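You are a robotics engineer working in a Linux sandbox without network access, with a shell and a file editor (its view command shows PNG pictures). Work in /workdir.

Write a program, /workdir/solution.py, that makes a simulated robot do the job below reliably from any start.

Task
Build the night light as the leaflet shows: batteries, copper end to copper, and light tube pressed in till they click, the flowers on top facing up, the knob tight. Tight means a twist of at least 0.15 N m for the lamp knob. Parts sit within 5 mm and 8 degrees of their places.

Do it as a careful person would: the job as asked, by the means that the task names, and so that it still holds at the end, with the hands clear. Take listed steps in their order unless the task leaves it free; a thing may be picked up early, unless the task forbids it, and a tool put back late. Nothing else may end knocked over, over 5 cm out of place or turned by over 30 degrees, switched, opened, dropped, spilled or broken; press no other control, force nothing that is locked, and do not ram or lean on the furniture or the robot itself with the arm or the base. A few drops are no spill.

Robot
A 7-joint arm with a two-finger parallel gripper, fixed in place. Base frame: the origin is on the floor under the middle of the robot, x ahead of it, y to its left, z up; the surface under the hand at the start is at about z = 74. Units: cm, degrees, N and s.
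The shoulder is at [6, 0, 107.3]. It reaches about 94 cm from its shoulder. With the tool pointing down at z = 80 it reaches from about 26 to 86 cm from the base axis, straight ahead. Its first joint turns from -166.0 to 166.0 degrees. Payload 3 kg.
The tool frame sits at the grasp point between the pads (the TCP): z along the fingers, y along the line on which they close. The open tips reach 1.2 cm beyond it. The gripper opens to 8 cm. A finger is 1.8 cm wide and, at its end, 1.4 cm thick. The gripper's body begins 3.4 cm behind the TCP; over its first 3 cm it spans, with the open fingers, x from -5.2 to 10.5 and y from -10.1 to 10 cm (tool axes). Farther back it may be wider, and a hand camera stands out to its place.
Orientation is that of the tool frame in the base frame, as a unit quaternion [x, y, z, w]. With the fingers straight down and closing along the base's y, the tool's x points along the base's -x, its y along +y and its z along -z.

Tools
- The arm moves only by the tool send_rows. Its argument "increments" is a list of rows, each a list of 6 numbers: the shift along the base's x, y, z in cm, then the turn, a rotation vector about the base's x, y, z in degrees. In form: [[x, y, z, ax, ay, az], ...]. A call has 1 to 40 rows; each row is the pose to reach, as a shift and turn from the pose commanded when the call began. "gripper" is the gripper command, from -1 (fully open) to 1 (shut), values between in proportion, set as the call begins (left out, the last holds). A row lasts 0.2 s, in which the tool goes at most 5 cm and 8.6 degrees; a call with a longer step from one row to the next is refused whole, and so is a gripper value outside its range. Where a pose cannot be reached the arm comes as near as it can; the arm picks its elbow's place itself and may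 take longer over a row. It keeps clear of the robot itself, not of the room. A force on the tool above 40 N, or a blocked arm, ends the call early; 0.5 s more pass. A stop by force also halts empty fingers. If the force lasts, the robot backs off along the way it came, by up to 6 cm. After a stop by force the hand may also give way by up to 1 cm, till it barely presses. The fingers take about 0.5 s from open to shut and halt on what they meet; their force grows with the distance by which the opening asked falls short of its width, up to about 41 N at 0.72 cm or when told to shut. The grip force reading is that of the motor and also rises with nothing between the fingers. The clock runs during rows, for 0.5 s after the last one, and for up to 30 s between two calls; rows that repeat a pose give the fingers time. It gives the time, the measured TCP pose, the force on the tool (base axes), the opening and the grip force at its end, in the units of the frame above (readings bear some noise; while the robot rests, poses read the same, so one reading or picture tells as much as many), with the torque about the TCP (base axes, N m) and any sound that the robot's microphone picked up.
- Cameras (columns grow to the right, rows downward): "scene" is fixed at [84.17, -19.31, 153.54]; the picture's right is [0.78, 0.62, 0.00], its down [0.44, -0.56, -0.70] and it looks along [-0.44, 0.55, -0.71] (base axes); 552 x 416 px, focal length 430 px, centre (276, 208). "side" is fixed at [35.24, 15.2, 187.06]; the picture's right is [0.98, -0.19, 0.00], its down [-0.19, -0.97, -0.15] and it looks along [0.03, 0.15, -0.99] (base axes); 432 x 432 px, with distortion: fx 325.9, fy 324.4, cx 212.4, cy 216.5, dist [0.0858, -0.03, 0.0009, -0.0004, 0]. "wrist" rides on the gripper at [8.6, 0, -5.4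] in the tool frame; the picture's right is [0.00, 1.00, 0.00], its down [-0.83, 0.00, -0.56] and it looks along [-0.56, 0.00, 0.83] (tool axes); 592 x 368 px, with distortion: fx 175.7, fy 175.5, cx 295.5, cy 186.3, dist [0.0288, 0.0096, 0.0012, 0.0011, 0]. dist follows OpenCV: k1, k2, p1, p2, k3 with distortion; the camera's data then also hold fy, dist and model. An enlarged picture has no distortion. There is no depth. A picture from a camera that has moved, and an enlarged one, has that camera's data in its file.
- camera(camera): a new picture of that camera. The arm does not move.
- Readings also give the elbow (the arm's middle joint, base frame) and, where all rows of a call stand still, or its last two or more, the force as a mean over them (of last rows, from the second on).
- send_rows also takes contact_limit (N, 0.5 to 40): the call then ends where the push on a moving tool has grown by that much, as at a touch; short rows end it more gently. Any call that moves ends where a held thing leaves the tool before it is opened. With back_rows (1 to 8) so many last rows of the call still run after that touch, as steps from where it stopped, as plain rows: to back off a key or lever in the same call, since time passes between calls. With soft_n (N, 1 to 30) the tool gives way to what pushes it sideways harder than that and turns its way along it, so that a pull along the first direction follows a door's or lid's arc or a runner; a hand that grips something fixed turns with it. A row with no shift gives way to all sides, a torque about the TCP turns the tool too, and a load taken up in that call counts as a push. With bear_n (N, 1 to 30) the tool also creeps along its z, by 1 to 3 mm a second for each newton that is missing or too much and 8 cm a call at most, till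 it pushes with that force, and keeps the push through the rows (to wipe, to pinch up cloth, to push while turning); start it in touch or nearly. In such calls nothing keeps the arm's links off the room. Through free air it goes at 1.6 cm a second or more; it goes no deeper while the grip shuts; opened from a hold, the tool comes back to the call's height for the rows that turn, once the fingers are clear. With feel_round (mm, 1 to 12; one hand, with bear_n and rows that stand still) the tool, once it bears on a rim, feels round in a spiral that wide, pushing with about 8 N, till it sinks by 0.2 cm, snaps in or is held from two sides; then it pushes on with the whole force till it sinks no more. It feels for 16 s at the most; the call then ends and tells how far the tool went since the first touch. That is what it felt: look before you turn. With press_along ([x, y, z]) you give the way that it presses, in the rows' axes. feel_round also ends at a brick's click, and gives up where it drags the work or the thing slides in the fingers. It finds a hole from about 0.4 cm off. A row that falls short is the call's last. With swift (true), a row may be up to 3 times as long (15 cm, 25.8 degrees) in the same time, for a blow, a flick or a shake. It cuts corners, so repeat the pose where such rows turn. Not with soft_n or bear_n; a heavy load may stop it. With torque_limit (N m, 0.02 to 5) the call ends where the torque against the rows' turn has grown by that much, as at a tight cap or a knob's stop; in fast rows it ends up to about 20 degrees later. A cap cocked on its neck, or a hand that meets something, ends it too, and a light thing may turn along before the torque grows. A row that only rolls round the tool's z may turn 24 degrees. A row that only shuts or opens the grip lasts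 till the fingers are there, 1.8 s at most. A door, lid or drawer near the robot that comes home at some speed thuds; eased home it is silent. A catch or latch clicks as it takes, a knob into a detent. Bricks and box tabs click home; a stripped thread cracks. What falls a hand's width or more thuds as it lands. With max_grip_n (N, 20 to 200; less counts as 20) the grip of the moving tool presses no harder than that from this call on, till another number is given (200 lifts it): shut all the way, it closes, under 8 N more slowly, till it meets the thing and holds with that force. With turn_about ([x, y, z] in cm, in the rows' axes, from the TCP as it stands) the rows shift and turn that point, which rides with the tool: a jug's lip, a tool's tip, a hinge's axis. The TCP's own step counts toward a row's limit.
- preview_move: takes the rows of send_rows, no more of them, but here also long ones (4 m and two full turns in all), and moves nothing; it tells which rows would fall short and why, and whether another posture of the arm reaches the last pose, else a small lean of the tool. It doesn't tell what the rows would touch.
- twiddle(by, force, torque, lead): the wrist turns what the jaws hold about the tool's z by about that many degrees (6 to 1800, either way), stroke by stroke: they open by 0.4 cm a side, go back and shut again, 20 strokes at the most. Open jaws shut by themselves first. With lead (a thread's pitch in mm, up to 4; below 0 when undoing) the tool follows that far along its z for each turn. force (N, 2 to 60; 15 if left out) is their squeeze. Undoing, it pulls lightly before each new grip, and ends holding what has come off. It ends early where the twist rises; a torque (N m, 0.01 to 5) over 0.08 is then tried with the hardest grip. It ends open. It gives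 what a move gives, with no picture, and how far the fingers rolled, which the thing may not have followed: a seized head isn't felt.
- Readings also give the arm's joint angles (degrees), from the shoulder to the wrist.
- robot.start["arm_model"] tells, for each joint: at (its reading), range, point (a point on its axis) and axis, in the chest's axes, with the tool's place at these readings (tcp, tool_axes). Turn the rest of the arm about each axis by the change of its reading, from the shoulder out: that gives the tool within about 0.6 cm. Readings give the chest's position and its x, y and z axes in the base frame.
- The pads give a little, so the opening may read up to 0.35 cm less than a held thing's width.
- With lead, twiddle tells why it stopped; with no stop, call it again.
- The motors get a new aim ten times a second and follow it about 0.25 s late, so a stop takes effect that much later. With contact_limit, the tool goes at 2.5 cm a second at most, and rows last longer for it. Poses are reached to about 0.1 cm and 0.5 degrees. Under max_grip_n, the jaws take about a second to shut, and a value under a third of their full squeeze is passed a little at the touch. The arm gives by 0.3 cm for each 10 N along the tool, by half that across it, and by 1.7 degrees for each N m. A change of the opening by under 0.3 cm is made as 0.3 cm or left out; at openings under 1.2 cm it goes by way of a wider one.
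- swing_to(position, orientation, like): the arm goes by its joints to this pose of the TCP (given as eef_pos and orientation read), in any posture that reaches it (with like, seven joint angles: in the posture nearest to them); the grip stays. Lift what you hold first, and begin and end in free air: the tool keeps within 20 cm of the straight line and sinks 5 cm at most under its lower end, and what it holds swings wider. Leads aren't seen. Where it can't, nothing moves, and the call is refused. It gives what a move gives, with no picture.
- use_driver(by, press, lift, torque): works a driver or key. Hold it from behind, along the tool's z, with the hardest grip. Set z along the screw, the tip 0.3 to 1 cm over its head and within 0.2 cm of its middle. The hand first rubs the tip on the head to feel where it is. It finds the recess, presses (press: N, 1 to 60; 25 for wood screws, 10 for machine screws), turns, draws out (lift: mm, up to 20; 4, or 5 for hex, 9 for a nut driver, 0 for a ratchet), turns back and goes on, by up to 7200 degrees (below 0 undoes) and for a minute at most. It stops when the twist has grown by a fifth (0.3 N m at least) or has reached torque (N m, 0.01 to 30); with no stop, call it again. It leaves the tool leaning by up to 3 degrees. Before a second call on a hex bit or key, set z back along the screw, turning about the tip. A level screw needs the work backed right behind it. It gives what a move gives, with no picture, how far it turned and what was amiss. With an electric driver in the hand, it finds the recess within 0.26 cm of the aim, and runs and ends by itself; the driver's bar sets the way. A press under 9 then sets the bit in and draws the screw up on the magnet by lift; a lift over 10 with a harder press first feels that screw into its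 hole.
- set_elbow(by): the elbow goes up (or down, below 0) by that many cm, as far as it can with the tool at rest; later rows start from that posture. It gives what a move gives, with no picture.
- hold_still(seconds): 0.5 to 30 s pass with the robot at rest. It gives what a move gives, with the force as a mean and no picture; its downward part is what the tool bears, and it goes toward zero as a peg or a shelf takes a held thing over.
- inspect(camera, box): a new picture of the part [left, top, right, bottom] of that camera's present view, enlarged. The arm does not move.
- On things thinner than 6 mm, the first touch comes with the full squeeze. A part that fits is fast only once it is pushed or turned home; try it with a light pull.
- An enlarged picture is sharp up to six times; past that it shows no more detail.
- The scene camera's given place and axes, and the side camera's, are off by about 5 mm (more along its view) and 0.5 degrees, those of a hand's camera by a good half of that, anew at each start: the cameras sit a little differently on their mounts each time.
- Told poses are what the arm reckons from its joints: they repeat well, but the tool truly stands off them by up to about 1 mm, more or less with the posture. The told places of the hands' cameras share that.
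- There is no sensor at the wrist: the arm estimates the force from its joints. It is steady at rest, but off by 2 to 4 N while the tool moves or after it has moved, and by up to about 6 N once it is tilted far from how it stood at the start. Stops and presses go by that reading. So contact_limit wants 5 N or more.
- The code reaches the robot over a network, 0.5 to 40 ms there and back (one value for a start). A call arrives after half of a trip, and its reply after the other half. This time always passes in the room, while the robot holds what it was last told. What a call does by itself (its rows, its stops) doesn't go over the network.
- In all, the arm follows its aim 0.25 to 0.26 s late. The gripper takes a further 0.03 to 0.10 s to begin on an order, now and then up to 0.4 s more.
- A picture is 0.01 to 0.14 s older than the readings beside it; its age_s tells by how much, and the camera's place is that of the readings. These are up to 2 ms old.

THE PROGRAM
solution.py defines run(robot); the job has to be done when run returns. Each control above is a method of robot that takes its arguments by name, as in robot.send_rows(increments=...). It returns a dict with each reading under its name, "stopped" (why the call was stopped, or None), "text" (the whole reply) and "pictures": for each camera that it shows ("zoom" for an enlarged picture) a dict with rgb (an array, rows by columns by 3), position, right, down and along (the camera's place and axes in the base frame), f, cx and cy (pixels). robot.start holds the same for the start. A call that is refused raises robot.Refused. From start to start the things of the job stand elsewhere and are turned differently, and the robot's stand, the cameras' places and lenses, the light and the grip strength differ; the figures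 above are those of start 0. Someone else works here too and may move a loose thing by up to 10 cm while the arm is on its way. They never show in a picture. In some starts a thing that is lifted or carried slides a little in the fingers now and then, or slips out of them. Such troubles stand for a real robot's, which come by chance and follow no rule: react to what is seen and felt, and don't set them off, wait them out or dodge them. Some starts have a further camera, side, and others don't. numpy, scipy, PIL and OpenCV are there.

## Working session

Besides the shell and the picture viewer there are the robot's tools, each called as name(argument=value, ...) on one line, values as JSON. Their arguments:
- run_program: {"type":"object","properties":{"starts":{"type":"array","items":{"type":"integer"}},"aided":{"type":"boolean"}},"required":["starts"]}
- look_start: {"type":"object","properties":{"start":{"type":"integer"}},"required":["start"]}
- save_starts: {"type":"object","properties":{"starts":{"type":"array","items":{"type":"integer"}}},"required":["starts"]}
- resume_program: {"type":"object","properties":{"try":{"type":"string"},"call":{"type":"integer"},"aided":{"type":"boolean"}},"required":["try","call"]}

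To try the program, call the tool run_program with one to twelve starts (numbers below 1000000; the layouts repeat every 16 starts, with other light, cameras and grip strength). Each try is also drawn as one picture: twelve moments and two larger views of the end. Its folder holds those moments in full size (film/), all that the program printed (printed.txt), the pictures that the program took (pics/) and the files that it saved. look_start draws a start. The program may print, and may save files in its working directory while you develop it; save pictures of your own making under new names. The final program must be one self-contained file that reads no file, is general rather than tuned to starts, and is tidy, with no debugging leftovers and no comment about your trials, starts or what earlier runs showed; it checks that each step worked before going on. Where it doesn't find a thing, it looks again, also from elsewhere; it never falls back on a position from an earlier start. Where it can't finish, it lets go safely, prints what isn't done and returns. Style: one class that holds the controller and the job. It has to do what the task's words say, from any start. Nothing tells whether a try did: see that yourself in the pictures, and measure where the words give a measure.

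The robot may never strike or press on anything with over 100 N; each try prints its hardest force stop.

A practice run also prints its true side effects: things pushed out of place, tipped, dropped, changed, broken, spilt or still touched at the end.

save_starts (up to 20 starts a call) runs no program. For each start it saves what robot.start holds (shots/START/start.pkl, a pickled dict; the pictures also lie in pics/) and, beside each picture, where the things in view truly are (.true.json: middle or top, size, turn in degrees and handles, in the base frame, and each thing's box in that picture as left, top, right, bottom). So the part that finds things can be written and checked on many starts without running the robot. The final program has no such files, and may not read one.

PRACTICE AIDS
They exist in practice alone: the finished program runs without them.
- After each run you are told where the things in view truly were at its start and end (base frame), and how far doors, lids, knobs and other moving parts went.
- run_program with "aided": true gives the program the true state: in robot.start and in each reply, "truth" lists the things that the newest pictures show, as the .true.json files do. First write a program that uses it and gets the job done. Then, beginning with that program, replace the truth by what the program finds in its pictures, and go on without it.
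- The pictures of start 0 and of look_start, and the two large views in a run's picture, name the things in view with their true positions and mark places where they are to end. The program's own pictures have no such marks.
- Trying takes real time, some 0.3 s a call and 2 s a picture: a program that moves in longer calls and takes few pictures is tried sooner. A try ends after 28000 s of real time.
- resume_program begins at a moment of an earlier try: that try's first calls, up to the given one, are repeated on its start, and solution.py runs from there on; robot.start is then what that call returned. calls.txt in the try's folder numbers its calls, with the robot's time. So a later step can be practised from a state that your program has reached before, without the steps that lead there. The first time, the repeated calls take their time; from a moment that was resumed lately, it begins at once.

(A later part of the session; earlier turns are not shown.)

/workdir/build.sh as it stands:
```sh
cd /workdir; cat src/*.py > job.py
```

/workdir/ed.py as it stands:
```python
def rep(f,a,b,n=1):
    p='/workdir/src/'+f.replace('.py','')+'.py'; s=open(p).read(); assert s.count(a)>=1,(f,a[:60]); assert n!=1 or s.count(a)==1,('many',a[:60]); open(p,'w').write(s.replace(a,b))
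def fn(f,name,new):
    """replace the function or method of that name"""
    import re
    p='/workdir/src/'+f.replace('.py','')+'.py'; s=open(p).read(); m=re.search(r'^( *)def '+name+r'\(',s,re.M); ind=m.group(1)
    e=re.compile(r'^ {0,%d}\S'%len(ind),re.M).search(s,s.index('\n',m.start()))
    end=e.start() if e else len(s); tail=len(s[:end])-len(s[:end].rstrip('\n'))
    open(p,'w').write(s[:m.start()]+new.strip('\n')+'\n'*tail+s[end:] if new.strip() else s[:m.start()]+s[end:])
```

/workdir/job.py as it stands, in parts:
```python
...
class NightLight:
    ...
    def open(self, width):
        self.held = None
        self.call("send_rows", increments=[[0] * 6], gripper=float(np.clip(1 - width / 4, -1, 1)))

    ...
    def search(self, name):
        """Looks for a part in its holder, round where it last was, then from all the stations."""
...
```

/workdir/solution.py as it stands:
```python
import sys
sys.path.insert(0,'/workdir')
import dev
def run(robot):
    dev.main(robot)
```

run_program(starts=[80,81,83,84,85,86,88,90,92,93,94,95], aided=true)

```text
start 80: the program ran to its end; ended at 793 s after 501 calls; force stops 0; side effects: none; picture: runs/035_start80/film.png
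truly, at the start (base frame, cm): lamp foot middle [46.0, 50.6, 76.7], turned -118.0 degrees; battery cover middle [27.0, 64.3, 76.7], turned 143.0 degrees; red ring middle [55.2, 15.3, 75.7], turned 160.0 degrees; mirror disc middle [64.7, 10.0, 81.2], turned -44.0 degrees; orange ring middle [59.4, 42.2, 74.9], turned 59.0 degrees; mirror disc middle [68.6, 14.1, 81.2], turned -44.0 degrees; yellow ring middle [60.2, 7.7, 75.4], turned 100.0 degrees; mirror disc middle [72.5, 18.1, 81.2], turned -44.0 degrees; green ring middle [62.7, 31.6, 75.7], turned 0.0 degrees; mirror disc middle [76.4, 22.1, 81.2], turned -44.0 degrees; blue ring middle [57.6, 20.6, 75.7], turned 24.0 degrees; violet flower disc middle [80.3, 26.2, 81.2], turned -44.0 degrees; fibre washer middle [10.5, 64.2, 75.9], turned -49.0 degrees; lamp battery middle [3.9, 63.1, 75.5], turned -20.0 degrees; lamp battery middle [7.4, 69.3, 75.5], turned -89.0 degrees; light tube middle [18.6, 57.3, 81.3], turned -49.0 degrees
truly, at the end (base frame, cm): lamp foot middle [46.0, 50.6, 76.7], turned -118.0 degrees; battery cover middle [46.1, 50.6, 77.5], turned 114.0 degrees; red ring middle [46.1, 50.6, 80.7], turned -172.0 degrees; mirror disc middle [46.1, 50.6, 81.7], turned 11.0 degrees; orange ring middle [46.1, 50.6, 82.6], turned 74.0 degrees; mirror disc middle [46.1, 50.6, 83.6], turned 11.0 degrees; yellow ring middle [46.0, 50.6, 84.5], turned 102.0 degrees; mirror disc middle [46.1, 50.6, 85.5], turned 11.0 degrees; green ring middle [46.1, 50.6, 86.5], turned 42.0 degrees; mirror disc middle [46.1, 50.6, 87.4], turned 24.0 degrees; blue ring middle [46.1, 50.6, 88.4], turned 56.0 degrees; violet flower disc middle [46.0, 50.6, 89.3], turned 110.0 degrees; fibre washer middle [46.0,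 50.6, 89.5], turned -66.0 degrees; lamp battery middle [44.5, 47.7, 76.6], turned -119.0 degrees; lamp battery middle [47.6, 53.5, 76.6], turned -118.0 degrees; light tube middle [46.0, 50.6, 84.6], turned -68.0 degrees
The night light is built.
calls 501 time 792.9

start 81: the program ran to its end; ended at 869 s after 527 calls; force stops 0; side effects: none; picture: runs/035_start81/film.png
truly, at the start (base frame, cm): lamp foot middle [54.9, 55.3, 76.7], turned -71.0 degrees; battery cover middle [8.1, 77.9, 76.7], turned 46.0 degrees; red ring middle [62.4, 35.0, 75.4], turned 120.0 degrees; mirror disc middle [69.0, 12.8, 81.2], turned -41.0 degrees; orange ring middle [69.2, 53.1, 74.9], turned -43.0 degrees; mirror disc middle [72.6, 17.0, 81.2], turned -41.0 degrees; yellow ring middle [65.4, 23.3, 75.7], turned 92.0 degrees; mirror disc middle [76.3, 21.3, 81.2], turned -41.0 degrees; green ring middle [70.7, 30.8, 75.7], turned 116.0 degrees; mirror disc middle [79.9, 25.5, 81.2], turned -41.0 degrees; blue ring middle [66.8, 38.5, 75.7], turned 75.0 degrees; violet flower disc middle [83.5, 29.8, 81.2], turned -41.0 degrees; fibre washer middle [17.6, 71.7, 75.9], turned -41.0 degrees; lamp battery middle [34.4, 72.6, 75.5], turned -56.0 degrees; lamp battery middle [25.0, 74.5, 75.5], turned -20.0 degrees; light tube middle [26.5, 65.9, 81.3], turned -41.0 degrees
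truly, at the end (base frame, cm): lamp foot middle [54.9, 55.3, 76.7], turned -71.0 degrees; battery cover middle [54.9, 55.3, 77.5], turned 66.0 degrees; red ring middle [54.9, 55.3, 80.7], turned 43.0 degrees; mirror disc middle [54.9, 55.3, 81.7], turned 16.0 degrees; orange ring middle [54.9, 55.3, 82.6], turned 12.0 degrees; mirror disc middle [54.9, 55.3, 83.6], turned 15.0 degrees; yellow ring middle [54.9, 55.3, 84.5], turned 146.0 degrees; mirror disc middle [54.9, 55.3, 85.5], turned 10.0 degrees; green ring middle [54.9, 55.3, 86.5], turned 139.0 degrees; mirror disc middle [54.9, 55.3, 87.4], turned 21.0 degrees; blue ring middle [54.9, 55.3, 88.4], turned 93.0 degrees; violet flower disc middle [54.9, 55.3, 89.3], turned 84.0 degrees; fibre washer middle [54.9, 55.3, 89.5], turned -60.0 degrees; lamp battery middle [56.0, 52.2, 76.6], turned -71.0 degrees; lamp battery middle [53.8, 58.4, 76.6], turned -71.0 degrees; light tube middle [54.9, 55.3, 84.6], turned -62.0 degrees
first battery: it cannot be placed as it is held
The night light is built.
calls 527 time 869.4

start 83: the program ran to its end; ended at 834 s after 497 calls; force stops 0; side effects: none; picture: runs/035_start83/film.png
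truly, at the start (base frame, cm): lamp foot middle [49.2, 37.4, 76.7], turned 54.0 degrees; battery cover middle [13.3, 73.6, 76.7], turned 29.0 degrees; red ring middle [50.2, 7.3, 75.7], turned -168.0 degrees; mirror disc middle [57.5, 0.9, 81.2], turned -45.0 degrees; orange ring middle [76.4, 25.9, 74.9], turned -54.0 degrees; mirror disc middle [61.5, 4.8, 81.2], turned -45.0 degrees; yellow ring middle [42.8, 11.3, 75.7], turned 105.0 degrees; mirror disc middle [65.5, 8.7, 81.2], turned -45.0 degrees; green ring middle [51.9, 18.7, 75.7], turned 99.0 degrees; mirror disc middle [69.4, 12.7, 81.2], turned -45.0 degrees; blue ring middle [56.3, -3.2, 75.7], turned 43.0 degrees; violet flower disc middle [73.4, 16.6, 81.2], turned -45.0 degrees; fibre washer middle [12.0, 60.7, 75.9], turned -46.0 degrees; lamp battery middle [12.4, 44.0, 75.5], turned 119.0 degrees; lamp battery middle [25.5, 56.3, 75.5], turned 91.0 degrees; light tube middle [20.3, 54.2, 81.3], turned -46.0 degrees
truly, at the end (base frame, cm): lamp foot middle [49.2, 37.4, 76.7], turned 54.0 degrees; battery cover middle [49.1, 37.4, 77.5], turned 4.0 degrees; red ring middle [49.1, 37.4, 80.7], turned -141.0 degrees; mirror disc middle [49.2, 37.4, 81.7], turned 6.0 degrees; orange ring middle [49.2, 37.4, 82.6], turned 141.0 degrees; mirror disc middle [49.2, 37.4, 83.6], turned 6.0 degrees; yellow ring middle [49.2, 37.4, 84.5], turned -172.0 degrees; mirror disc middle [49.2, 37.4, 85.5], turned 8.0 degrees; green ring middle [49.2, 37.4, 86.5], turned 125.0 degrees; mirror disc middle [49.2, 37.4, 87.4], turned 8.0 degrees; blue ring middle [49.2, 37.4, 88.4], turned 44.0 degrees; violet flower disc middle [49.2, 37.4, 89.3], turned 102.0 degrees; fibre washer middle [49.2, 37.4, 89.5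], turned -72.0 degrees; light tube middle [49.2, 37.4, 84.6], turned -72.0 degrees; lamp knob middle [49.2, 37.4, 90.6], turned 43.0 degrees; mirror disc board middle [62.0, 13.4, 75.4], turned -45.0 degrees
The night light is built.
calls 497 time 834.5

start 84: the program ran to its end; ended at 867 s after 528 calls; force stops 0; side effects: none; picture: runs/035_start84/film.png
truly, at the start (base frame, cm): lamp foot middle [60.6, 40.6, 76.7], turned -108.0 degrees; battery cover middle [31.5, 68.5, 76.7], turned -55.0 degrees; red ring middle [67.2, 18.7, 75.7], turned 133.0 degrees; mirror disc middle [67.7, 5.8, 81.2], turned -45.0 degrees; orange ring middle [78.5, 35.7, 75.4], turned -115.0 degrees; mirror disc middle [71.6, 9.8, 81.2], turned -45.0 degrees; yellow ring middle [63.1, 15.2, 75.7], turned -20.0 degrees; mirror disc middle [75.6, 13.7, 81.2], turned -45.0 degrees; green ring middle [69.5, 23.3, 75.7], turned -125.0 degrees; mirror disc middle [79.6, 17.7, 81.2], turned -45.0 degrees; blue ring middle [57.5, 8.9, 75.4], turned -32.0 degrees; violet flower disc middle [83.5, 21.6, 81.2], turned -45.0 degrees; fibre washer middle [25.2, 59.3, 75.9], turned -39.0 degrees; lamp battery middle [19.9, 70.0, 75.5], turned 158.0 degrees; lamp battery middle [21.5, 48.7, 75.5], turned 147.0 degrees; light tube middle [34.3, 53.9, 81.3], turned -39.0 degrees
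truly, at the end (base frame, cm): lamp foot middle [60.7, 40.6, 76.7], turned -108.0 degrees; battery cover middle [60.7, 40.6, 77.5], turned -82.0 degrees; red ring middle [60.7, 40.6, 80.7], turned -145.0 degrees; mirror disc middle [60.7, 40.6, 81.7], turned 1.0 degrees; orange ring middle [60.7, 40.6, 82.6], turned -109.0 degrees; mirror disc middle [60.7, 40.6, 83.6], turned 1.0 degrees; yellow ring middle [60.7, 40.6, 84.5], turned 28.0 degrees; mirror disc middle [60.7, 40.6, 85.5], turned 4.0 degrees; green ring middle [60.7, 40.6, 86.5], turned -122.0 degrees; mirror disc middle [60.6, 40.6, 87.4], turned 5.0 degrees; blue ring middle [60.6, 40.6, 88.4], turned 143.0 degrees; violet flower disc middle [60.6, 40.6, 89.3], turned 83.0 degrees; fibre washer middle [60.6, 40.6, 89.5], turned -72.0 degrees; lamp battery middle [59.7, 37.4, 76.7], turned -108.0 degrees; lamp battery middle [61.7, 43.7, 76.6], turned -108.0 degrees; light tube middle [60.7, 40.6, 84.6], turned -56.0 degrees
The night light is built.
calls 528 time 867.5

start 85: the program ran to its end; ended at 757 s after 485 calls; force stops 0; side effects: none; picture: runs/035_start85/film.png
truly, at the start (base frame, cm): lamp foot middle [48.2, 46.4, 76.7], turned -1.0 degrees; battery cover middle [21.8, 82.3, 76.7], turned 86.0 degrees; red ring middle [56.0, 23.2, 75.7], turned 103.0 degrees; mirror disc middle [66.1, 7.8, 81.2], turned -40.0 degrees; orange ring middle [73.1, 34.4, 75.7], turned -40.0 degrees; mirror disc middle [69.7, 12.0, 81.2], turned -40.0 degrees; yellow ring middle [65.3, 32.8, 75.7], turned 101.0 degrees; mirror disc middle [73.4, 16.3, 81.2], turned -40.0 degrees; green ring middle [63.9, 22.0, 75.7], turned -139.0 degrees; mirror disc middle [77.0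, 20.6, 81.2], turned -40.0 degrees; blue ring middle [58.2, 9.4, 75.7], turned 80.0 degrees; violet flower disc middle [80.6, 24.8, 81.2], turned -40.0 degrees; fibre washer middle [16.5, 65.5, 75.9], turned -48.0 degrees; lamp battery middle [12.8, 63.5, 75.5], turned 35.0 degrees; lamp battery middle [7.5, 69.2, 75.5], turned 102.0 degrees; light tube middle [24.6, 58.6, 81.3], turned -48.0 degrees
truly, at the end (base frame, cm): lamp foot middle [48.2, 46.4, 76.7], turned -1.0 degrees; battery cover middle [48.1, 46.4, 77.5], turned 54.0 degrees; red ring middle [48.2, 46.3, 80.7], turned 130.0 degrees; mirror disc middle [48.2, 46.4, 81.7], turned 8.0 degrees; orange ring middle [48.2, 46.4, 82.6], turned 45.0 degrees; mirror disc middle [48.2, 46.4, 83.6], turned 9.0 degrees; yellow ring middle [48.2, 46.4, 84.5], turned 155.0 degrees; mirror disc middle [48.2, 46.4, 85.5], turned 11.0 degrees; green ring middle [48.2, 46.4, 86.5], turned -109.0 degrees; mirror disc middle [48.2, 46.4, 87.4], turned 8.0 degrees; blue ring middle [48.2, 46.4, 88.4], turned 115.0 degrees; violet flower disc middle [48.2, 46.4, 89.3], turned 105.0 degrees; fibre washer middle [48.2, 46.4, 89.5], turned -72.0 degrees; lamp battery middle [44.9, 46.4, 76.7], turned -1.0 degrees; lamp battery middle [51.5, 46.3, 76.6], turned -1.0 degrees; light tube middle [48.2, 46.4, 84.6], turned -71.0 degrees
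The night light is built.
calls 485 time 757.4

start 86: the program ran to its end; ended at 776 s after 499 calls; force stops 0; side effects: none; picture: runs/035_start86/film.png
truly, at the start (base frame, cm): lamp foot middle [48.6, 49.3, 76.7], turned 124.0 degrees; battery cover middle [17.0, 74.6, 76.7], turned -100.0 degrees; red ring middle [47.7, 26.6, 75.7], turned 125.0 degrees; mirror disc middle [58.4, 10.5, 81.2], turned -41.0 degrees; orange ring middle [67.2, 37.4, 75.7], turned 70.0 degrees; mirror disc middle [62.1, 14.7, 81.2], turned -41.0 degrees; yellow ring middle [53.1, 10.8, 75.7], turned -27.0 degrees; mirror disc middle [65.8, 19.0, 81.2], turned -41.0 degrees; green ring middle [60.5, 28.3, 75.7], turned -114.0 degrees; mirror disc middle [69.4, 23.2, 81.2], turned -41.0 degrees; blue ring middle [55.8, 22.0, 75.7], turned -173.0 degrees; violet flower disc middle [73.1, 27.4, 81.2], turned -41.0 degrees; fibre washer middle [13.6, 62.4, 75.9], turned -43.0 degrees; lamp battery middle [7.0, 62.3, 75.5], turned -132.0 degrees; lamp battery middle [17.9, 54.8, 75.5], turned -125.0 degrees; light tube middle [22.4, 56.4, 81.3], turned -43.0 degrees
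truly, at the end (base frame, cm): lamp foot middle [48.6, 49.3, 76.7], turned 124.0 degrees; battery cover middle [48.7, 49.3, 77.5], turned -125.0 degrees; red ring middle [48.6, 49.4, 80.7], turned 143.0 degrees; mirror disc middle [48.6, 49.4, 81.7], turned 11.0 degrees; orange ring middle [48.6, 49.3, 82.6], turned 155.0 degrees; mirror disc middle [48.6, 49.3, 83.6], turned 10.0 degrees; yellow ring middle [48.6, 49.3, 84.5], turned -26.0 degrees; mirror disc middle [48.6, 49.3, 85.5], turned 16.0 degrees; green ring middle [48.6, 49.3, 86.5], turned -100.0 degrees; mirror disc middle [48.6, 49.3, 87.4], turned 16.0 degrees; blue ring middle [48.6, 49.3, 88.4], turned -115.0 degrees; violet flower disc middle [48.6, 49.3, 89.3], turned 111.0 degrees; fibre washer middle [48.6, 49.3, 89.5], turned -66.0 degrees; lamp battery middle [50.5, 46.6, 76.6], turned 124.0 degrees; lamp battery middle [46.7, 52.1, 76.6], turned 124.0 degrees; light tube middle [48.6, 49.3, 84.6], turned -68.0 degrees
The night light is built.
calls 499 time 776.1

start 88: the program ran to its end; ended at 833 s after 515 calls; force stops 0; side effects: none; picture: runs/035_start88/film.png
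truly, at the start (base frame, cm): lamp foot middle [39.6, 50.5, 76.7], turned -83.0 degrees; battery cover middle [16.6, 84.6, 76.7], turned -169.0 degrees; red ring middle [41.2, 18.8, 75.7], turned -59.0 degrees; mirror disc middle [53.3, 9.9, 81.2], turned -50.0 degrees; orange ring middle [77.8, 44.8, 74.9], turned 64.0 degrees; mirror disc middle [57.6, 13.5, 81.2], turned -50.0 degrees; yellow ring middle [44.8, 14.7, 75.7], turned -140.0 degrees; mirror disc middle [61.8, 17.1, 81.2], turned -50.0 degrees; green ring middle [53.0, 22.8, 75.7], turned 151.0 degrees; mirror disc middle [66.1, 20.8, 81.2], turned -50.0 degrees; blue ring middle [45.8, 21.2, 75.7], turned -17.0 degrees; violet flower disc middle [70.4, 24.4, 81.2], turned -50.0 degrees; fibre washer middle [14.5, 66.6, 75.9], turned -47.0 degrees; lamp battery middle [27.2, 64.3, 75.5], turned 153.0 degrees; lamp battery middle [9.2, 74.1, 75.5], turned 19.0 degrees; light tube middle [22.8, 60.0, 81.3], turned -47.0 degrees
truly, at the end (base frame, cm): lamp foot middle [39.6, 50.6, 76.7], turned -83.0 degrees; battery cover middle [39.6, 50.6, 77.5], turned 169.0 degrees; red ring middle [39.6, 50.5, 80.7], turned 13.0 degrees; mirror disc middle [39.6, 50.6, 81.7], turned 14.0 degrees; orange ring middle [39.6, 50.5, 82.6], turned -89.0 degrees; mirror disc middle [39.7, 50.5, 83.6], turned 20.0 degrees; yellow ring middle [39.6, 50.5, 84.5], turned -117.0 degrees; mirror disc middle [39.6, 50.5, 85.5], turned 20.0 degrees; green ring middle [39.7, 50.5, 86.5], turned -142.0 degrees; mirror disc middle [39.7, 50.5, 87.4], turned 19.0 degrees; blue ring middle [39.6, 50.6, 88.4], turned 19.0 degrees; violet flower disc middle [39.6, 50.6, 89.3], turned 114.0 degrees; fibre washer middle [39.7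, 50.5, 89.5], turned -59.0 degrees; lamp battery middle [40.1, 47.3, 76.6], turned -83.0 degrees; lamp battery middle [39.2, 53.8, 76.6], turned -83.0 degrees; light tube middle [39.6, 50.6, 84.6], turned -59.0 degrees
The night light is built.
calls 515 time 833.5

start 90: the program ran to its end; ended at 932 s after 565 calls; force stops 0; side effects: none; picture: runs/035_start90/film.png
truly, at the start (base frame, cm): lamp foot middle [41.4, 46.6, 76.7], turned -160.0 degrees; battery cover middle [11.3, 82.3, 76.7], turned -147.0 degrees; red ring middle [80.9, 21.7, 75.7], turned 134.0 degrees; mirror disc middle [58.6, 7.0, 81.2], turned -45.0 degrees; orange ring middle [61.9, 45.6, 74.9], turned 37.0 degrees; mirror disc middle [62.6, 10.9, 81.2], turned -45.0 degrees; yellow ring middle [52.6, 15.2, 75.7], turned 80.0 degrees; mirror disc middle [66.6, 14.9, 81.2], turned -45.0 degrees; green ring middle [59.7, 1.3, 75.7], turned -13.0 degrees; mirror disc middle [70.5, 18.8, 81.2], turned -45.0 degrees; blue ring middle [47.0, 20.5, 75.7], turned 147.0 degrees; violet flower disc middle [74.5, 22.8, 81.2], turned -45.0 degrees; fibre washer middle [12.9, 67.5, 75.9], turned -50.0 degrees; lamp battery middle [4.9, 65.0, 75.5], turned -134.0 degrees; lamp battery middle [27.4, 60.3, 75.3], turned 34.0 degrees; light tube middle [20.8, 60.4, 81.3], turned -50.0 degrees
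truly, at the end (base frame, cm): lamp foot middle [41.4, 46.6, 76.7], turned -160.0 degrees; battery cover middle [41.4, 46.6, 77.5], turned 173.0 degrees; red ring middle [41.4, 46.6, 80.7], turned 9.0 degrees; mirror disc middle [41.4, 46.6, 81.7], turned 29.0 degrees; orange ring middle [41.4, 46.6, 82.6], turned 52.0 degrees; mirror disc middle [41.4, 46.6, 83.6], turned 25.0 degrees; yellow ring middle [41.4, 46.6, 84.5], turned 132.0 degrees; mirror disc middle [41.4, 46.6, 85.5], turned 25.0 degrees; green ring middle [41.4, 46.6, 86.5], turned -13.0 degrees; mirror disc middle [41.4, 46.6, 87.4], turned 23.0 degrees; blue ring middle [41.4, 46.7, 88.4], turned 179.0 degrees; violet flower disc middle [41.4, 46.6, 89.3], turned 117.0 degrees; fibre washer middle [41.4, 46.6, 89.5], turned -70.0 degrees; lamp battery middle [38.3, 45.5, 76.6], turned -161.0 degrees; lamp battery middle [44.5, 47.7, 76.6], turned -160.0 degrees; light tube middle [41.4, 46.6, 84.6], turned -71.0 degrees
mirror disc 3: it does not show clearly in the fingers
The night light is built.
calls 565 time 932.1

start 92: the program ran to its end; ended at 830 s after 504 calls; force stops 0; side effects: none; picture: runs/035_start92/film.png
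truly, at the start (base frame, cm): lamp foot middle [43.7, 59.1, 76.7], turned 97.0 degrees; battery cover middle [26.3, 79.0, 76.7], turned 137.0 degrees; red ring middle [65.4, 11.7, 75.7], turned -128.0 degrees; mirror disc middle [66.0, 15.9, 81.2], turned -52.0 degrees; orange ring middle [65.0, 49.3, 74.9], turned 45.0 degrees; mirror disc middle [70.4, 19.3, 81.2], turned -52.0 degrees; yellow ring middle [53.7, 25.2, 75.7], turned 157.0 degrees; mirror disc middle [74.8, 22.8, 81.2], turned -52.0 degrees; green ring middle [65.8, 29.4, 75.7], turned 14.0 degrees; mirror disc middle [79.2, 26.3, 81.2], turned -52.0 degrees; blue ring middle [57.2, 32.4, 75.7], turned 82.0 degrees; violet flower disc middle [83.6, 29.8, 81.2], turned -52.0 degrees; fibre washer middle [17.0, 73.1, 75.9], turned -44.0 degrees; lamp battery middle [13.5, 62.3, 75.5], turned 0.0 degrees; lamp battery middle [4.2, 75.2, 75.5], turned -109.0 degrees; light tube middle [25.6, 66.9, 81.3], turned -44.0 degrees
truly, at the end (base frame, cm): lamp foot middle [43.7, 59.2, 76.7], turned 96.0 degrees; battery cover middle [43.6, 59.1, 77.5], turned 133.0 degrees; red ring middle [43.6, 59.1, 80.7], turned -136.0 degrees; mirror disc middle [43.7, 59.2, 81.7], turned 26.0 degrees; orange ring middle [43.7, 59.1, 82.6], turned 71.0 degrees; mirror disc middle [43.7, 59.1, 83.6], turned 29.0 degrees; yellow ring middle [43.7, 59.1, 84.5], turned -169.0 degrees; mirror disc middle [43.7, 59.1, 85.5], turned 28.0 degrees; green ring middle [43.7, 59.1, 86.5], turned 72.0 degrees; mirror disc middle [43.7, 59.1, 87.4], turned 30.0 degrees; blue ring middle [43.7, 59.1, 88.4], turned 103.0 degrees; violet flower disc middle [43.7, 59.1, 89.3], turned 113.0 degrees; fibre washer middle [43.7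, 59.1, 89.5], turned -58.0 degrees; lamp battery middle [43.3, 62.4, 76.6], turned 97.0 degrees; lamp battery middle [44.0, 55.9, 76.6], turned 96.0 degrees; light tube middle [43.7, 59.2, 84.6], turned -59.0 degrees
The night light is built.
calls 504 time 829.6

start 93: the program ran to its end; ended at 848 s after 529 calls; force stops 0; side effects: none; picture: runs/035_start93/film.png
truly, at the start (base frame, cm): lamp foot middle [55.9, 51.5, 76.7], turned -147.0 degrees; battery cover middle [20.6, 81.1, 76.7], turned 63.0 degrees; red ring middle [64.4, 5.6, 75.4], turned 81.0 degrees; mirror disc middle [65.6, 11.6, 81.2], turned -47.0 degrees; orange ring middle [71.7, 41.5, 75.7], turned 136.0 degrees; mirror disc middle [69.7, 15.4, 81.2], turned -47.0 degrees; yellow ring middle [62.7, 29.6, 75.7], turned -50.0 degrees; mirror disc middle [73.8, 19.2, 81.2], turned -47.0 degrees; green ring middle [57.9, 19.3, 75.7], turned -149.0 degrees; mirror disc middle [77.9, 23.1, 81.2], turned -47.0 degrees; blue ring middle [59.4, 12.6, 75.7], turned -160.0 degrees; violet flower disc middle [82.0, 26.9, 81.2], turned -47.0 degrees; fibre washer middle [20.5, 66.6, 75.9], turned -52.0 degrees; lamp battery middle [24.9, 63.3, 75.5], turned 44.0 degrees; lamp battery middle [11.4, 70.0, 75.5], turned 60.0 degrees; light tube middle [28.2, 59.3, 81.3], turned -52.0 degrees
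truly, at the end (base frame, cm): lamp foot middle [55.9, 51.5, 76.7], turned -147.0 degrees; battery cover middle [56.0, 51.5, 77.5], turned 26.0 degrees; red ring middle [56.0, 51.5, 80.7], turned 85.0 degrees; mirror disc middle [56.0, 51.5, 81.7], turned 2.0 degrees; orange ring middle [56.0, 51.5, 82.6], turned 149.0 degrees; mirror disc middle [56.0, 51.5, 83.6], turned 21.0 degrees; yellow ring middle [56.0, 51.5, 84.5], turned -17.0 degrees; mirror disc middle [56.0, 51.5, 85.5], turned 17.0 degrees; green ring middle [56.0, 51.6, 86.5], turned -65.0 degrees; mirror disc middle [56.0, 51.6, 87.4], turned 16.0 degrees; blue ring middle [56.0, 51.6, 88.4], turned -139.0 degrees; violet flower disc middle [56.0, 51.6, 89.3], turned 90.0 degrees; fibre washer middle [56.0, 51.6, 89.5], turned -81.0 degrees; lamp battery middle [53.2, 49.7, 76.6], turned -146.0 degrees; lamp battery middle [58.7, 53.3, 76.6], turned -147.0 degrees; light tube middle [55.9, 51.5, 84.6], turned -80.0 degrees
first battery: it cannot be placed as it is held
The night light is built.
calls 529 time 848.2

start 94: the program ran to its end; ended at 789 s after 495 calls; force stops 0; side effects: none; picture: runs/035_start94/film.png
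truly, at the start (base frame, cm): lamp foot middle [66.2, -9.6, 76.7], turned 46.0 degrees; battery cover middle [60.5, 37.3, 76.6], turned -101.0 degrees; red ring middle [41.9, -30.0, 75.4], turned -21.0 degrees; mirror disc middle [46.4, -41.0, 81.2], turned -91.0 degrees; orange ring middle [78.6, -26.5, 74.9], turned 138.0 degrees; mirror disc middle [52.0, -41.1, 81.2], turned -91.0 degrees; yellow ring middle [47.5, -53.1, 74.9], turned -124.0 degrees; mirror disc middle [57.6, -41.3, 81.2], turned -91.0 degrees; green ring middle [51.4, -29.2, 75.7], turned -148.0 degrees; mirror disc middle [63.2, -41.4, 81.2], turned -91.0 degrees; blue ring middle [56.0, -24.4, 75.7], turned 96.0 degrees; violet flower disc middle [68.8, -41.5, 81.2], turned -91.0 degrees; fibre washer middle [52.5, 24.3, 75.9], turned -89.0 degrees; lamp battery middle [42.7, 30.5, 75.5], turned 79.0 degrees; lamp battery middle [63.1, 15.3, 75.5], turned 133.0 degrees; light tube middle [54.1, 13.8, 81.3], turned -89.0 degrees
truly, at the end (base frame, cm): lamp foot middle [66.1, -9.6, 76.7], turned 46.0 degrees; battery cover middle [66.2, -9.6, 77.5], turned -155.0 degrees; red ring middle [66.1, -9.6, 80.7], turned -30.0 degrees; mirror disc middle [66.1, -9.6, 81.7], turned -35.0 degrees; orange ring middle [66.1, -9.6, 82.6], turned 123.0 degrees; mirror disc middle [66.1, -9.6, 83.6], turned -36.0 degrees; yellow ring middle [66.1, -9.6, 84.5], turned -108.0 degrees; mirror disc middle [66.1, -9.6, 85.5], turned -37.0 degrees; green ring middle [66.1, -9.7, 86.5], turned -155.0 degrees; mirror disc middle [66.1, -9.6, 87.4], turned -41.0 degrees; blue ring middle [66.2, -9.6, 88.4], turned 117.0 degrees; violet flower disc middle [66.1, -9.6, 89.3], turned 52.0 degrees; fibre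 washer middle [66.2, -9.6, 89.5], turned -134.0 degrees; lamp battery middle [68.5, -7.2, 76.6], turned 46.0 degrees; lamp battery middle [63.8, -12.0, 76.6], turned 46.0 degrees; light tube middle [66.1, -9.6, 84.6], turned -114.0 degrees
The night light is built.
calls 495 time 788.6

start 95: the program ran to its end; ended at 796 s after 498 calls; force stops 0; side effects: none; picture: runs/035_start95/film.png
truly, at the start (base frame, cm): lamp foot middle [51.1, 52.4, 76.7], turned -55.0 degrees; battery cover middle [14.9, 76.8, 76.7], turned -15.0 degrees; red ring middle [58.3, 18.5, 75.7], turned -148.0 degrees; mirror disc middle [67.1, 6.5, 81.2], turned -45.0 degrees; orange ring middle [74.8, 38.5, 75.7], turned 147.0 degrees; mirror disc middle [71.1, 10.4, 81.2], turned -45.0 degrees; yellow ring middle [61.6, 15.1, 75.7], turned -127.0 degrees; mirror disc middle [75.1, 14.4, 81.2], turned -45.0 degrees; green ring middle [67.4, 22.7, 75.7], turned 32.0 degrees; mirror disc middle [79.1, 18.3, 81.2], turned -45.0 degrees; blue ring middle [65.4, 18.2, 75.7], turned -35.0 degrees; violet flower disc middle [83.1, 22.2, 81.2], turned -45.0 degrees; fibre washer middle [17.8, 63.9, 75.9], turned -48.0 degrees; lamp battery middle [19.0, 54.0, 75.5], turned 89.0 degrees; lamp battery middle [32.4, 65.9, 75.5], turned 41.0 degrees; light tube middle [26.0, 57.1, 81.3], turned -48.0 degrees
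truly, at the end (base frame, cm): lamp foot middle [51.1, 52.4, 76.7], turned -55.0 degrees; battery cover middle [51.1, 52.5, 77.5], turned -51.0 degrees; red ring middle [51.1, 52.5, 80.7], turned -73.0 degrees; mirror disc middle [51.1, 52.5, 81.7], turned 21.0 degrees; orange ring middle [51.2, 52.4, 82.6], turned -174.0 degrees; mirror disc middle [51.1, 52.4, 83.6], turned 18.0 degrees; yellow ring middle [51.2, 52.5, 84.5], turned -81.0 degrees; mirror disc middle [51.1, 52.4, 85.5], turned 21.0 degrees; green ring middle [51.1, 52.4, 86.5], turned 46.0 degrees; mirror disc middle [51.1, 52.4, 87.4], turned 15.0 degrees; blue ring middle [51.2, 52.4, 88.4], turned 33.0 degrees; violet flower disc middle [51.1, 52.5, 89.3], turned 91.0 degrees; fibre washer middle [51.2, 52.4, 89.5], turned -75.0 degrees; lamp battery middle [49.2, 55.2, 76.7], turned -54.0 degrees; lamp battery middle [53.0, 49.7, 76.6], turned -56.0 degrees; light tube middle [51.1, 52.4, 84.6], turned -73.0 degrees
The night light is built.
calls 498 time 795.9
```

View /workdir/runs/035_start90/film.png

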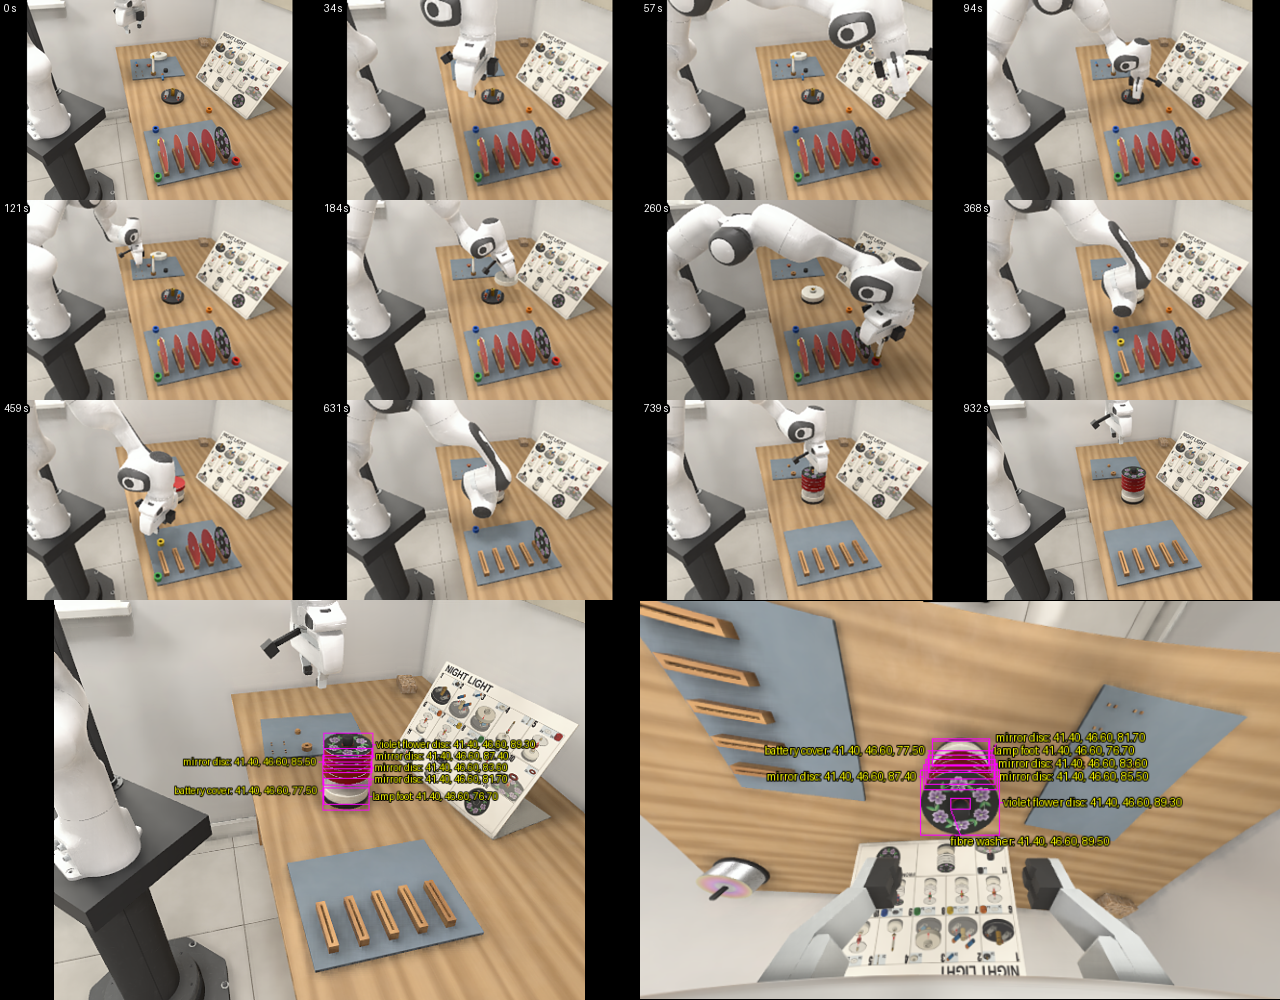

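```bash
cd /workdir; grep -n "===\|!!!" runs/035_start90/log.txt | sed -n 8,16p; grep -n "held mirror disc 3" runs/035_start90/log.txt | cut -c1-200; export OMP_NUM_THREADS=1; python3 near.py 035 2>&1 | tail -20 | cut -c1-220
```

```text
477:=== do mirror disc 2 (state 282)
519:=== do yellow ring (state 311)
560:=== do mirror disc 3 (state 336)
598:!!! mirror disc 3 it does not show clearly in the fingers
599:=== recover (state 360)
618:=== do mirror disc 3 (state 376)
659:=== do green ring (state 404)
702:=== do mirror disc 4 (state 431)
742:=== do blue ring (state 458)
583:     held mirror disc 3 moved 1.53 in_hand [-0.11  0.    5.47] axis [ 0. -1.  0.] | ERR [0.08 0.06 0.04] truth yaw 23.0 tilt 180
590:     held mirror disc 3 moved None in_hand [-0.11  0.    5.47] axis [ 0. -1.  0.] | ERR [ 0.06  0.04 -0.03] truth yaw 23.0 tilt 180
597:     held mirror disc 3 moved None in_hand [-0.11  0.    5.47] axis [ 0. -1.  0.] | ERR [-0.01  0.08  0.05] truth yaw 22.0 tilt 180
641:     held mirror disc 3 moved 0.06 in_hand [0.03 0.   3.95] axis [-0. -1.  0.] | ERR [-0.07  0.1   0.06] truth yaw 23.0 tilt 180
('find_leaflet', 'survey') 12 [0.75 0.77 0.79 0.79] 0.83
('measure_held', 'battery') 25 [0.84 0.85 0.86 0.87] 0.9
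('measure_held', 'cover') 12 [0.61 0.64 0.69 0.69] 0.72
('measure_held', 'knob') 12 [0.67 0.68 0.69 0.7 ] 0.72
('measure_held', 'ring') 60 [0.72 0.72 0.73 0.73] 0.76
('measure_held', 'tube') 13 [0.71 0.71 0.73 0.73] 0.76
('measure_held', 'washer') 12 [0.65 0.66 0.67 0.69] 0.7
('measure_lamp', 'battery') 25 [0.53 0.56 0.56 0.56] 0.63
('measure_lamp', 'cover') 12 [0.58 0.63 0.63 0.64] 0.68
('measure_lamp', 'disc') 65 [0.45 0.46 0.48 0.48] 0.58
('measure_lamp', 'knob') 12 [0.55 0.59 0.65 0.65] 0.68
('measure_lamp', 'ring') 60 [0.58 0.6  0.62 0.62] 0.68
('measure_lamp', 'tube') 12 [0.58 0.6  0.62 0.65] 0.67
('measure_lamp', 'washer') 12 [0.66 0.68 0.69 0.7 ] 0.7
('seated/other', 'battery') 24 [0.61 0.73 0.78 0.81] 0.85
('seated/other', 'cover') 12 [0.82 0.86 0.86 0.87] 0.88
('seated/other', 'disc') 60 [0.67 0.67 0.67 0.68] 0.75
('seated/other', 'knob') 12 [0.52 0.55 0.56 0.58] 0.6
('seated/other', 'ring') 61 [0.   0.53 0.55 0.57] 0.65
('seated/other', 'washer') 12 [0.56 0.57 0.59 0.6 ] 0.62
```

```bash
cd /workdir && python3 - <<'EOF'
import glob,re
n=0
for f in sorted(glob.glob('runs/0[2-3][0-9]_start*/log.txt')):
    L=open(f).read().split('\n')
    if not L or not re.match(r'\s+1 t=',L[0]): continue
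    n+=1
    for i,l in enumerate(L):
        if l.startswith('!!!') and 'slipped' in l:
            j=max(k for k in range(i) if 'gripper=1.0' in L[k])
            calls=[x for x in L[j:i] if ' -> p=' in x]
            g=lambda x:(float(re.search(r't=([\d.]+)',x).group(1)),eval(re.search(r'p=(\[.*?\])',x).group(1)))
            (t0,p0),(t1,p1)=g(calls[0]),g(calls[-1])
            print(f[5:16],l[4:22],len(calls)-1,'calls dt %.1f'%(t1-t0),'dz %.1f dxy %.1f'%(p1[2]-p0[2],((p1[0]-p0[0])**2+(p1[1]-p0[1])**2)**.5),calls[-1].split('w=')[-1][:50])
print(n,'runs')
EOF
```

```text
020_start2/ cover it slipped o 3 calls dt 4.8 dz 8.8 dxy 23.5 0.0 the held thing left the tool; the commanded po
021_start0/ mirror disc 1 it s 24 calls dt 34.7 dz 1.6 dxy 39.7 0.0 stopped in row 12: the held thing left the too
024_start7/ green ring it slip 3 calls dt 4.3 dz 13.6 dxy 14.0 0.0 the held thing left the tool; the commanded po
025_start1/ cover it slipped o 2 calls dt 2.8 dz 6.0 dxy 0.0 0.0 stopped in row 1: the held thing left the tool
029_start42 green ring it slip 3 calls dt 4.8 dz 16.8 dxy 38.9 0.0 the held thing left the tool; the commanded po
031_start48 first battery it s 0 calls dt 0.0 dz 0.0 dxy 0.0 0.0  
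032_start48 first battery it s 0 calls dt 0.0 dz 0.0 dxy 0.0 0.0  
032_start48 orange ring it sli 0 calls dt 0.0 dz 0.0 dxy 0.0 0.0  
032_start48 yellow ring it sli 0 calls dt 0.0 dz 0.0 dxy 0.0 0.0  
032_start48 washer it slipped  0 calls dt 0.0 dz 0.0 dxy 0.0 0.0  
032_start49 first battery it s 0 calls dt 0.0 dz 0.0 dxy 0.0 0.0  
032_start49 orange ring it sli 0 calls dt 0.0 dz 0.0 dxy 0.0 0.0  
032_start49 yellow ring it sli 0 calls dt 0.0 dz 0.0 dxy 0.0 0.0  
032_start50 first battery it s 0 calls dt 0.0 dz 0.0 dxy 0.0 0.0  
032_start51 first battery it s 0 calls dt 0.0 dz 0.0 dxy 0.0 0.0  
032_start51 yellow ring it sli 0 calls dt 0.0 dz 0.0 dxy 0.0 0.0  
032_start51 blue ring it slipp 0 calls dt 0.0 dz 0.0 dxy 0.0 0.0  
032_start51 washer it slipped  0 calls dt 0.0 dz 0.0 dxy 0.0 0.0  
032_start52 tube it slipped ou 0 calls dt 0.0 dz 0.0 dxy 0.0 0.0  
032_start53 tube it slipped ou 0 calls dt 0.0 dz 0.0 dxy 0.0 0.0  
032_start53 yellow ring it sli 0 calls dt 0.0 dz 0.0 dxy 0.0 0.0  
032_start53 green ring it slip 0 calls dt 0.0 dz 0.0 dxy 0.0 0.0  
032_start53 washer it slipped  0 calls dt 0.0 dz 0.0 dxy 0.0 0.0  
032_start54 tube it slipped ou 0 calls dt 0.0 dz 0.0 dxy 0.0 0.0  
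032_start55 tube it slipped ou 0 calls dt 0.0 dz 0.0 dxy 0.0 0.0  
032_start55 red ring it slippe 0 calls dt 0.0 dz 0.0 dxy 0.0 0.0  
032_start56 tube it slipped ou 0 calls dt 0.0 dz 0.0 dxy 0.0 0.0  
032_start56 red ring it slippe 0 calls dt 0.0 dz 0.0 dxy 0.0 0.0  
032_start59 first battery it s 0 calls dt 0.0 dz 0.0 dxy 0.0 0.0  
032_start59 orange ring it sli 0 calls dt 0.0 dz 0.0 dxy 0.0 0.0  
032_start59 green ring it slip 0 calls dt 0.0 dz 0.0 dxy 0.0 0.0  
032_start59 knob it slipped ou 0 calls dt 0.0 dz 0.0 dxy 0.0 0.0  
032_start60 second battery it  0 calls dt 0.0 dz 0.0 dxy 0.0 0.0  
032_start60 red ring it slippe 0 calls dt 0.0 dz 0.0 dxy 0.0 0.0  
032_start60 orange ring it sli 0 calls dt 0.0 dz 0.0 dxy 0.0 0.0  
034_start75 flower disc it sli 1 calls dt 1.5 dz 3.0 dxy 0.0 0.0 stopped in row 5: the held thing left the tool
034_start77 first battery it s 1 calls dt 0.9 dz 1.1 dxy 0.1 0.0 stopped in row 3: the held thing left the tool
82 runs
```

```bash
cd /workdir && python3 - <<'EOF'
from ed import rep
rep('g_job','except (RuntimeError, self.robot.Refused) as trouble:','except (RuntimeError, ValueError, cv2.error, self.robot.Refused) as trouble:')
EOF
sh build.sh && cp job.py solution.py && cp job.py final_v1.py && python3 -c "import solution" && grep -n "open(\|pickle\|truth\|print(" solution.py | grep -v "self.open\|def open\|is_open"; wc -l solution.py
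```

```text
1758:                print(f"{name}: {trouble}")
1778:        print(f"Not done: {', '.join(missing)}." if missing else "The night light is built.")
1782 solution.py
```

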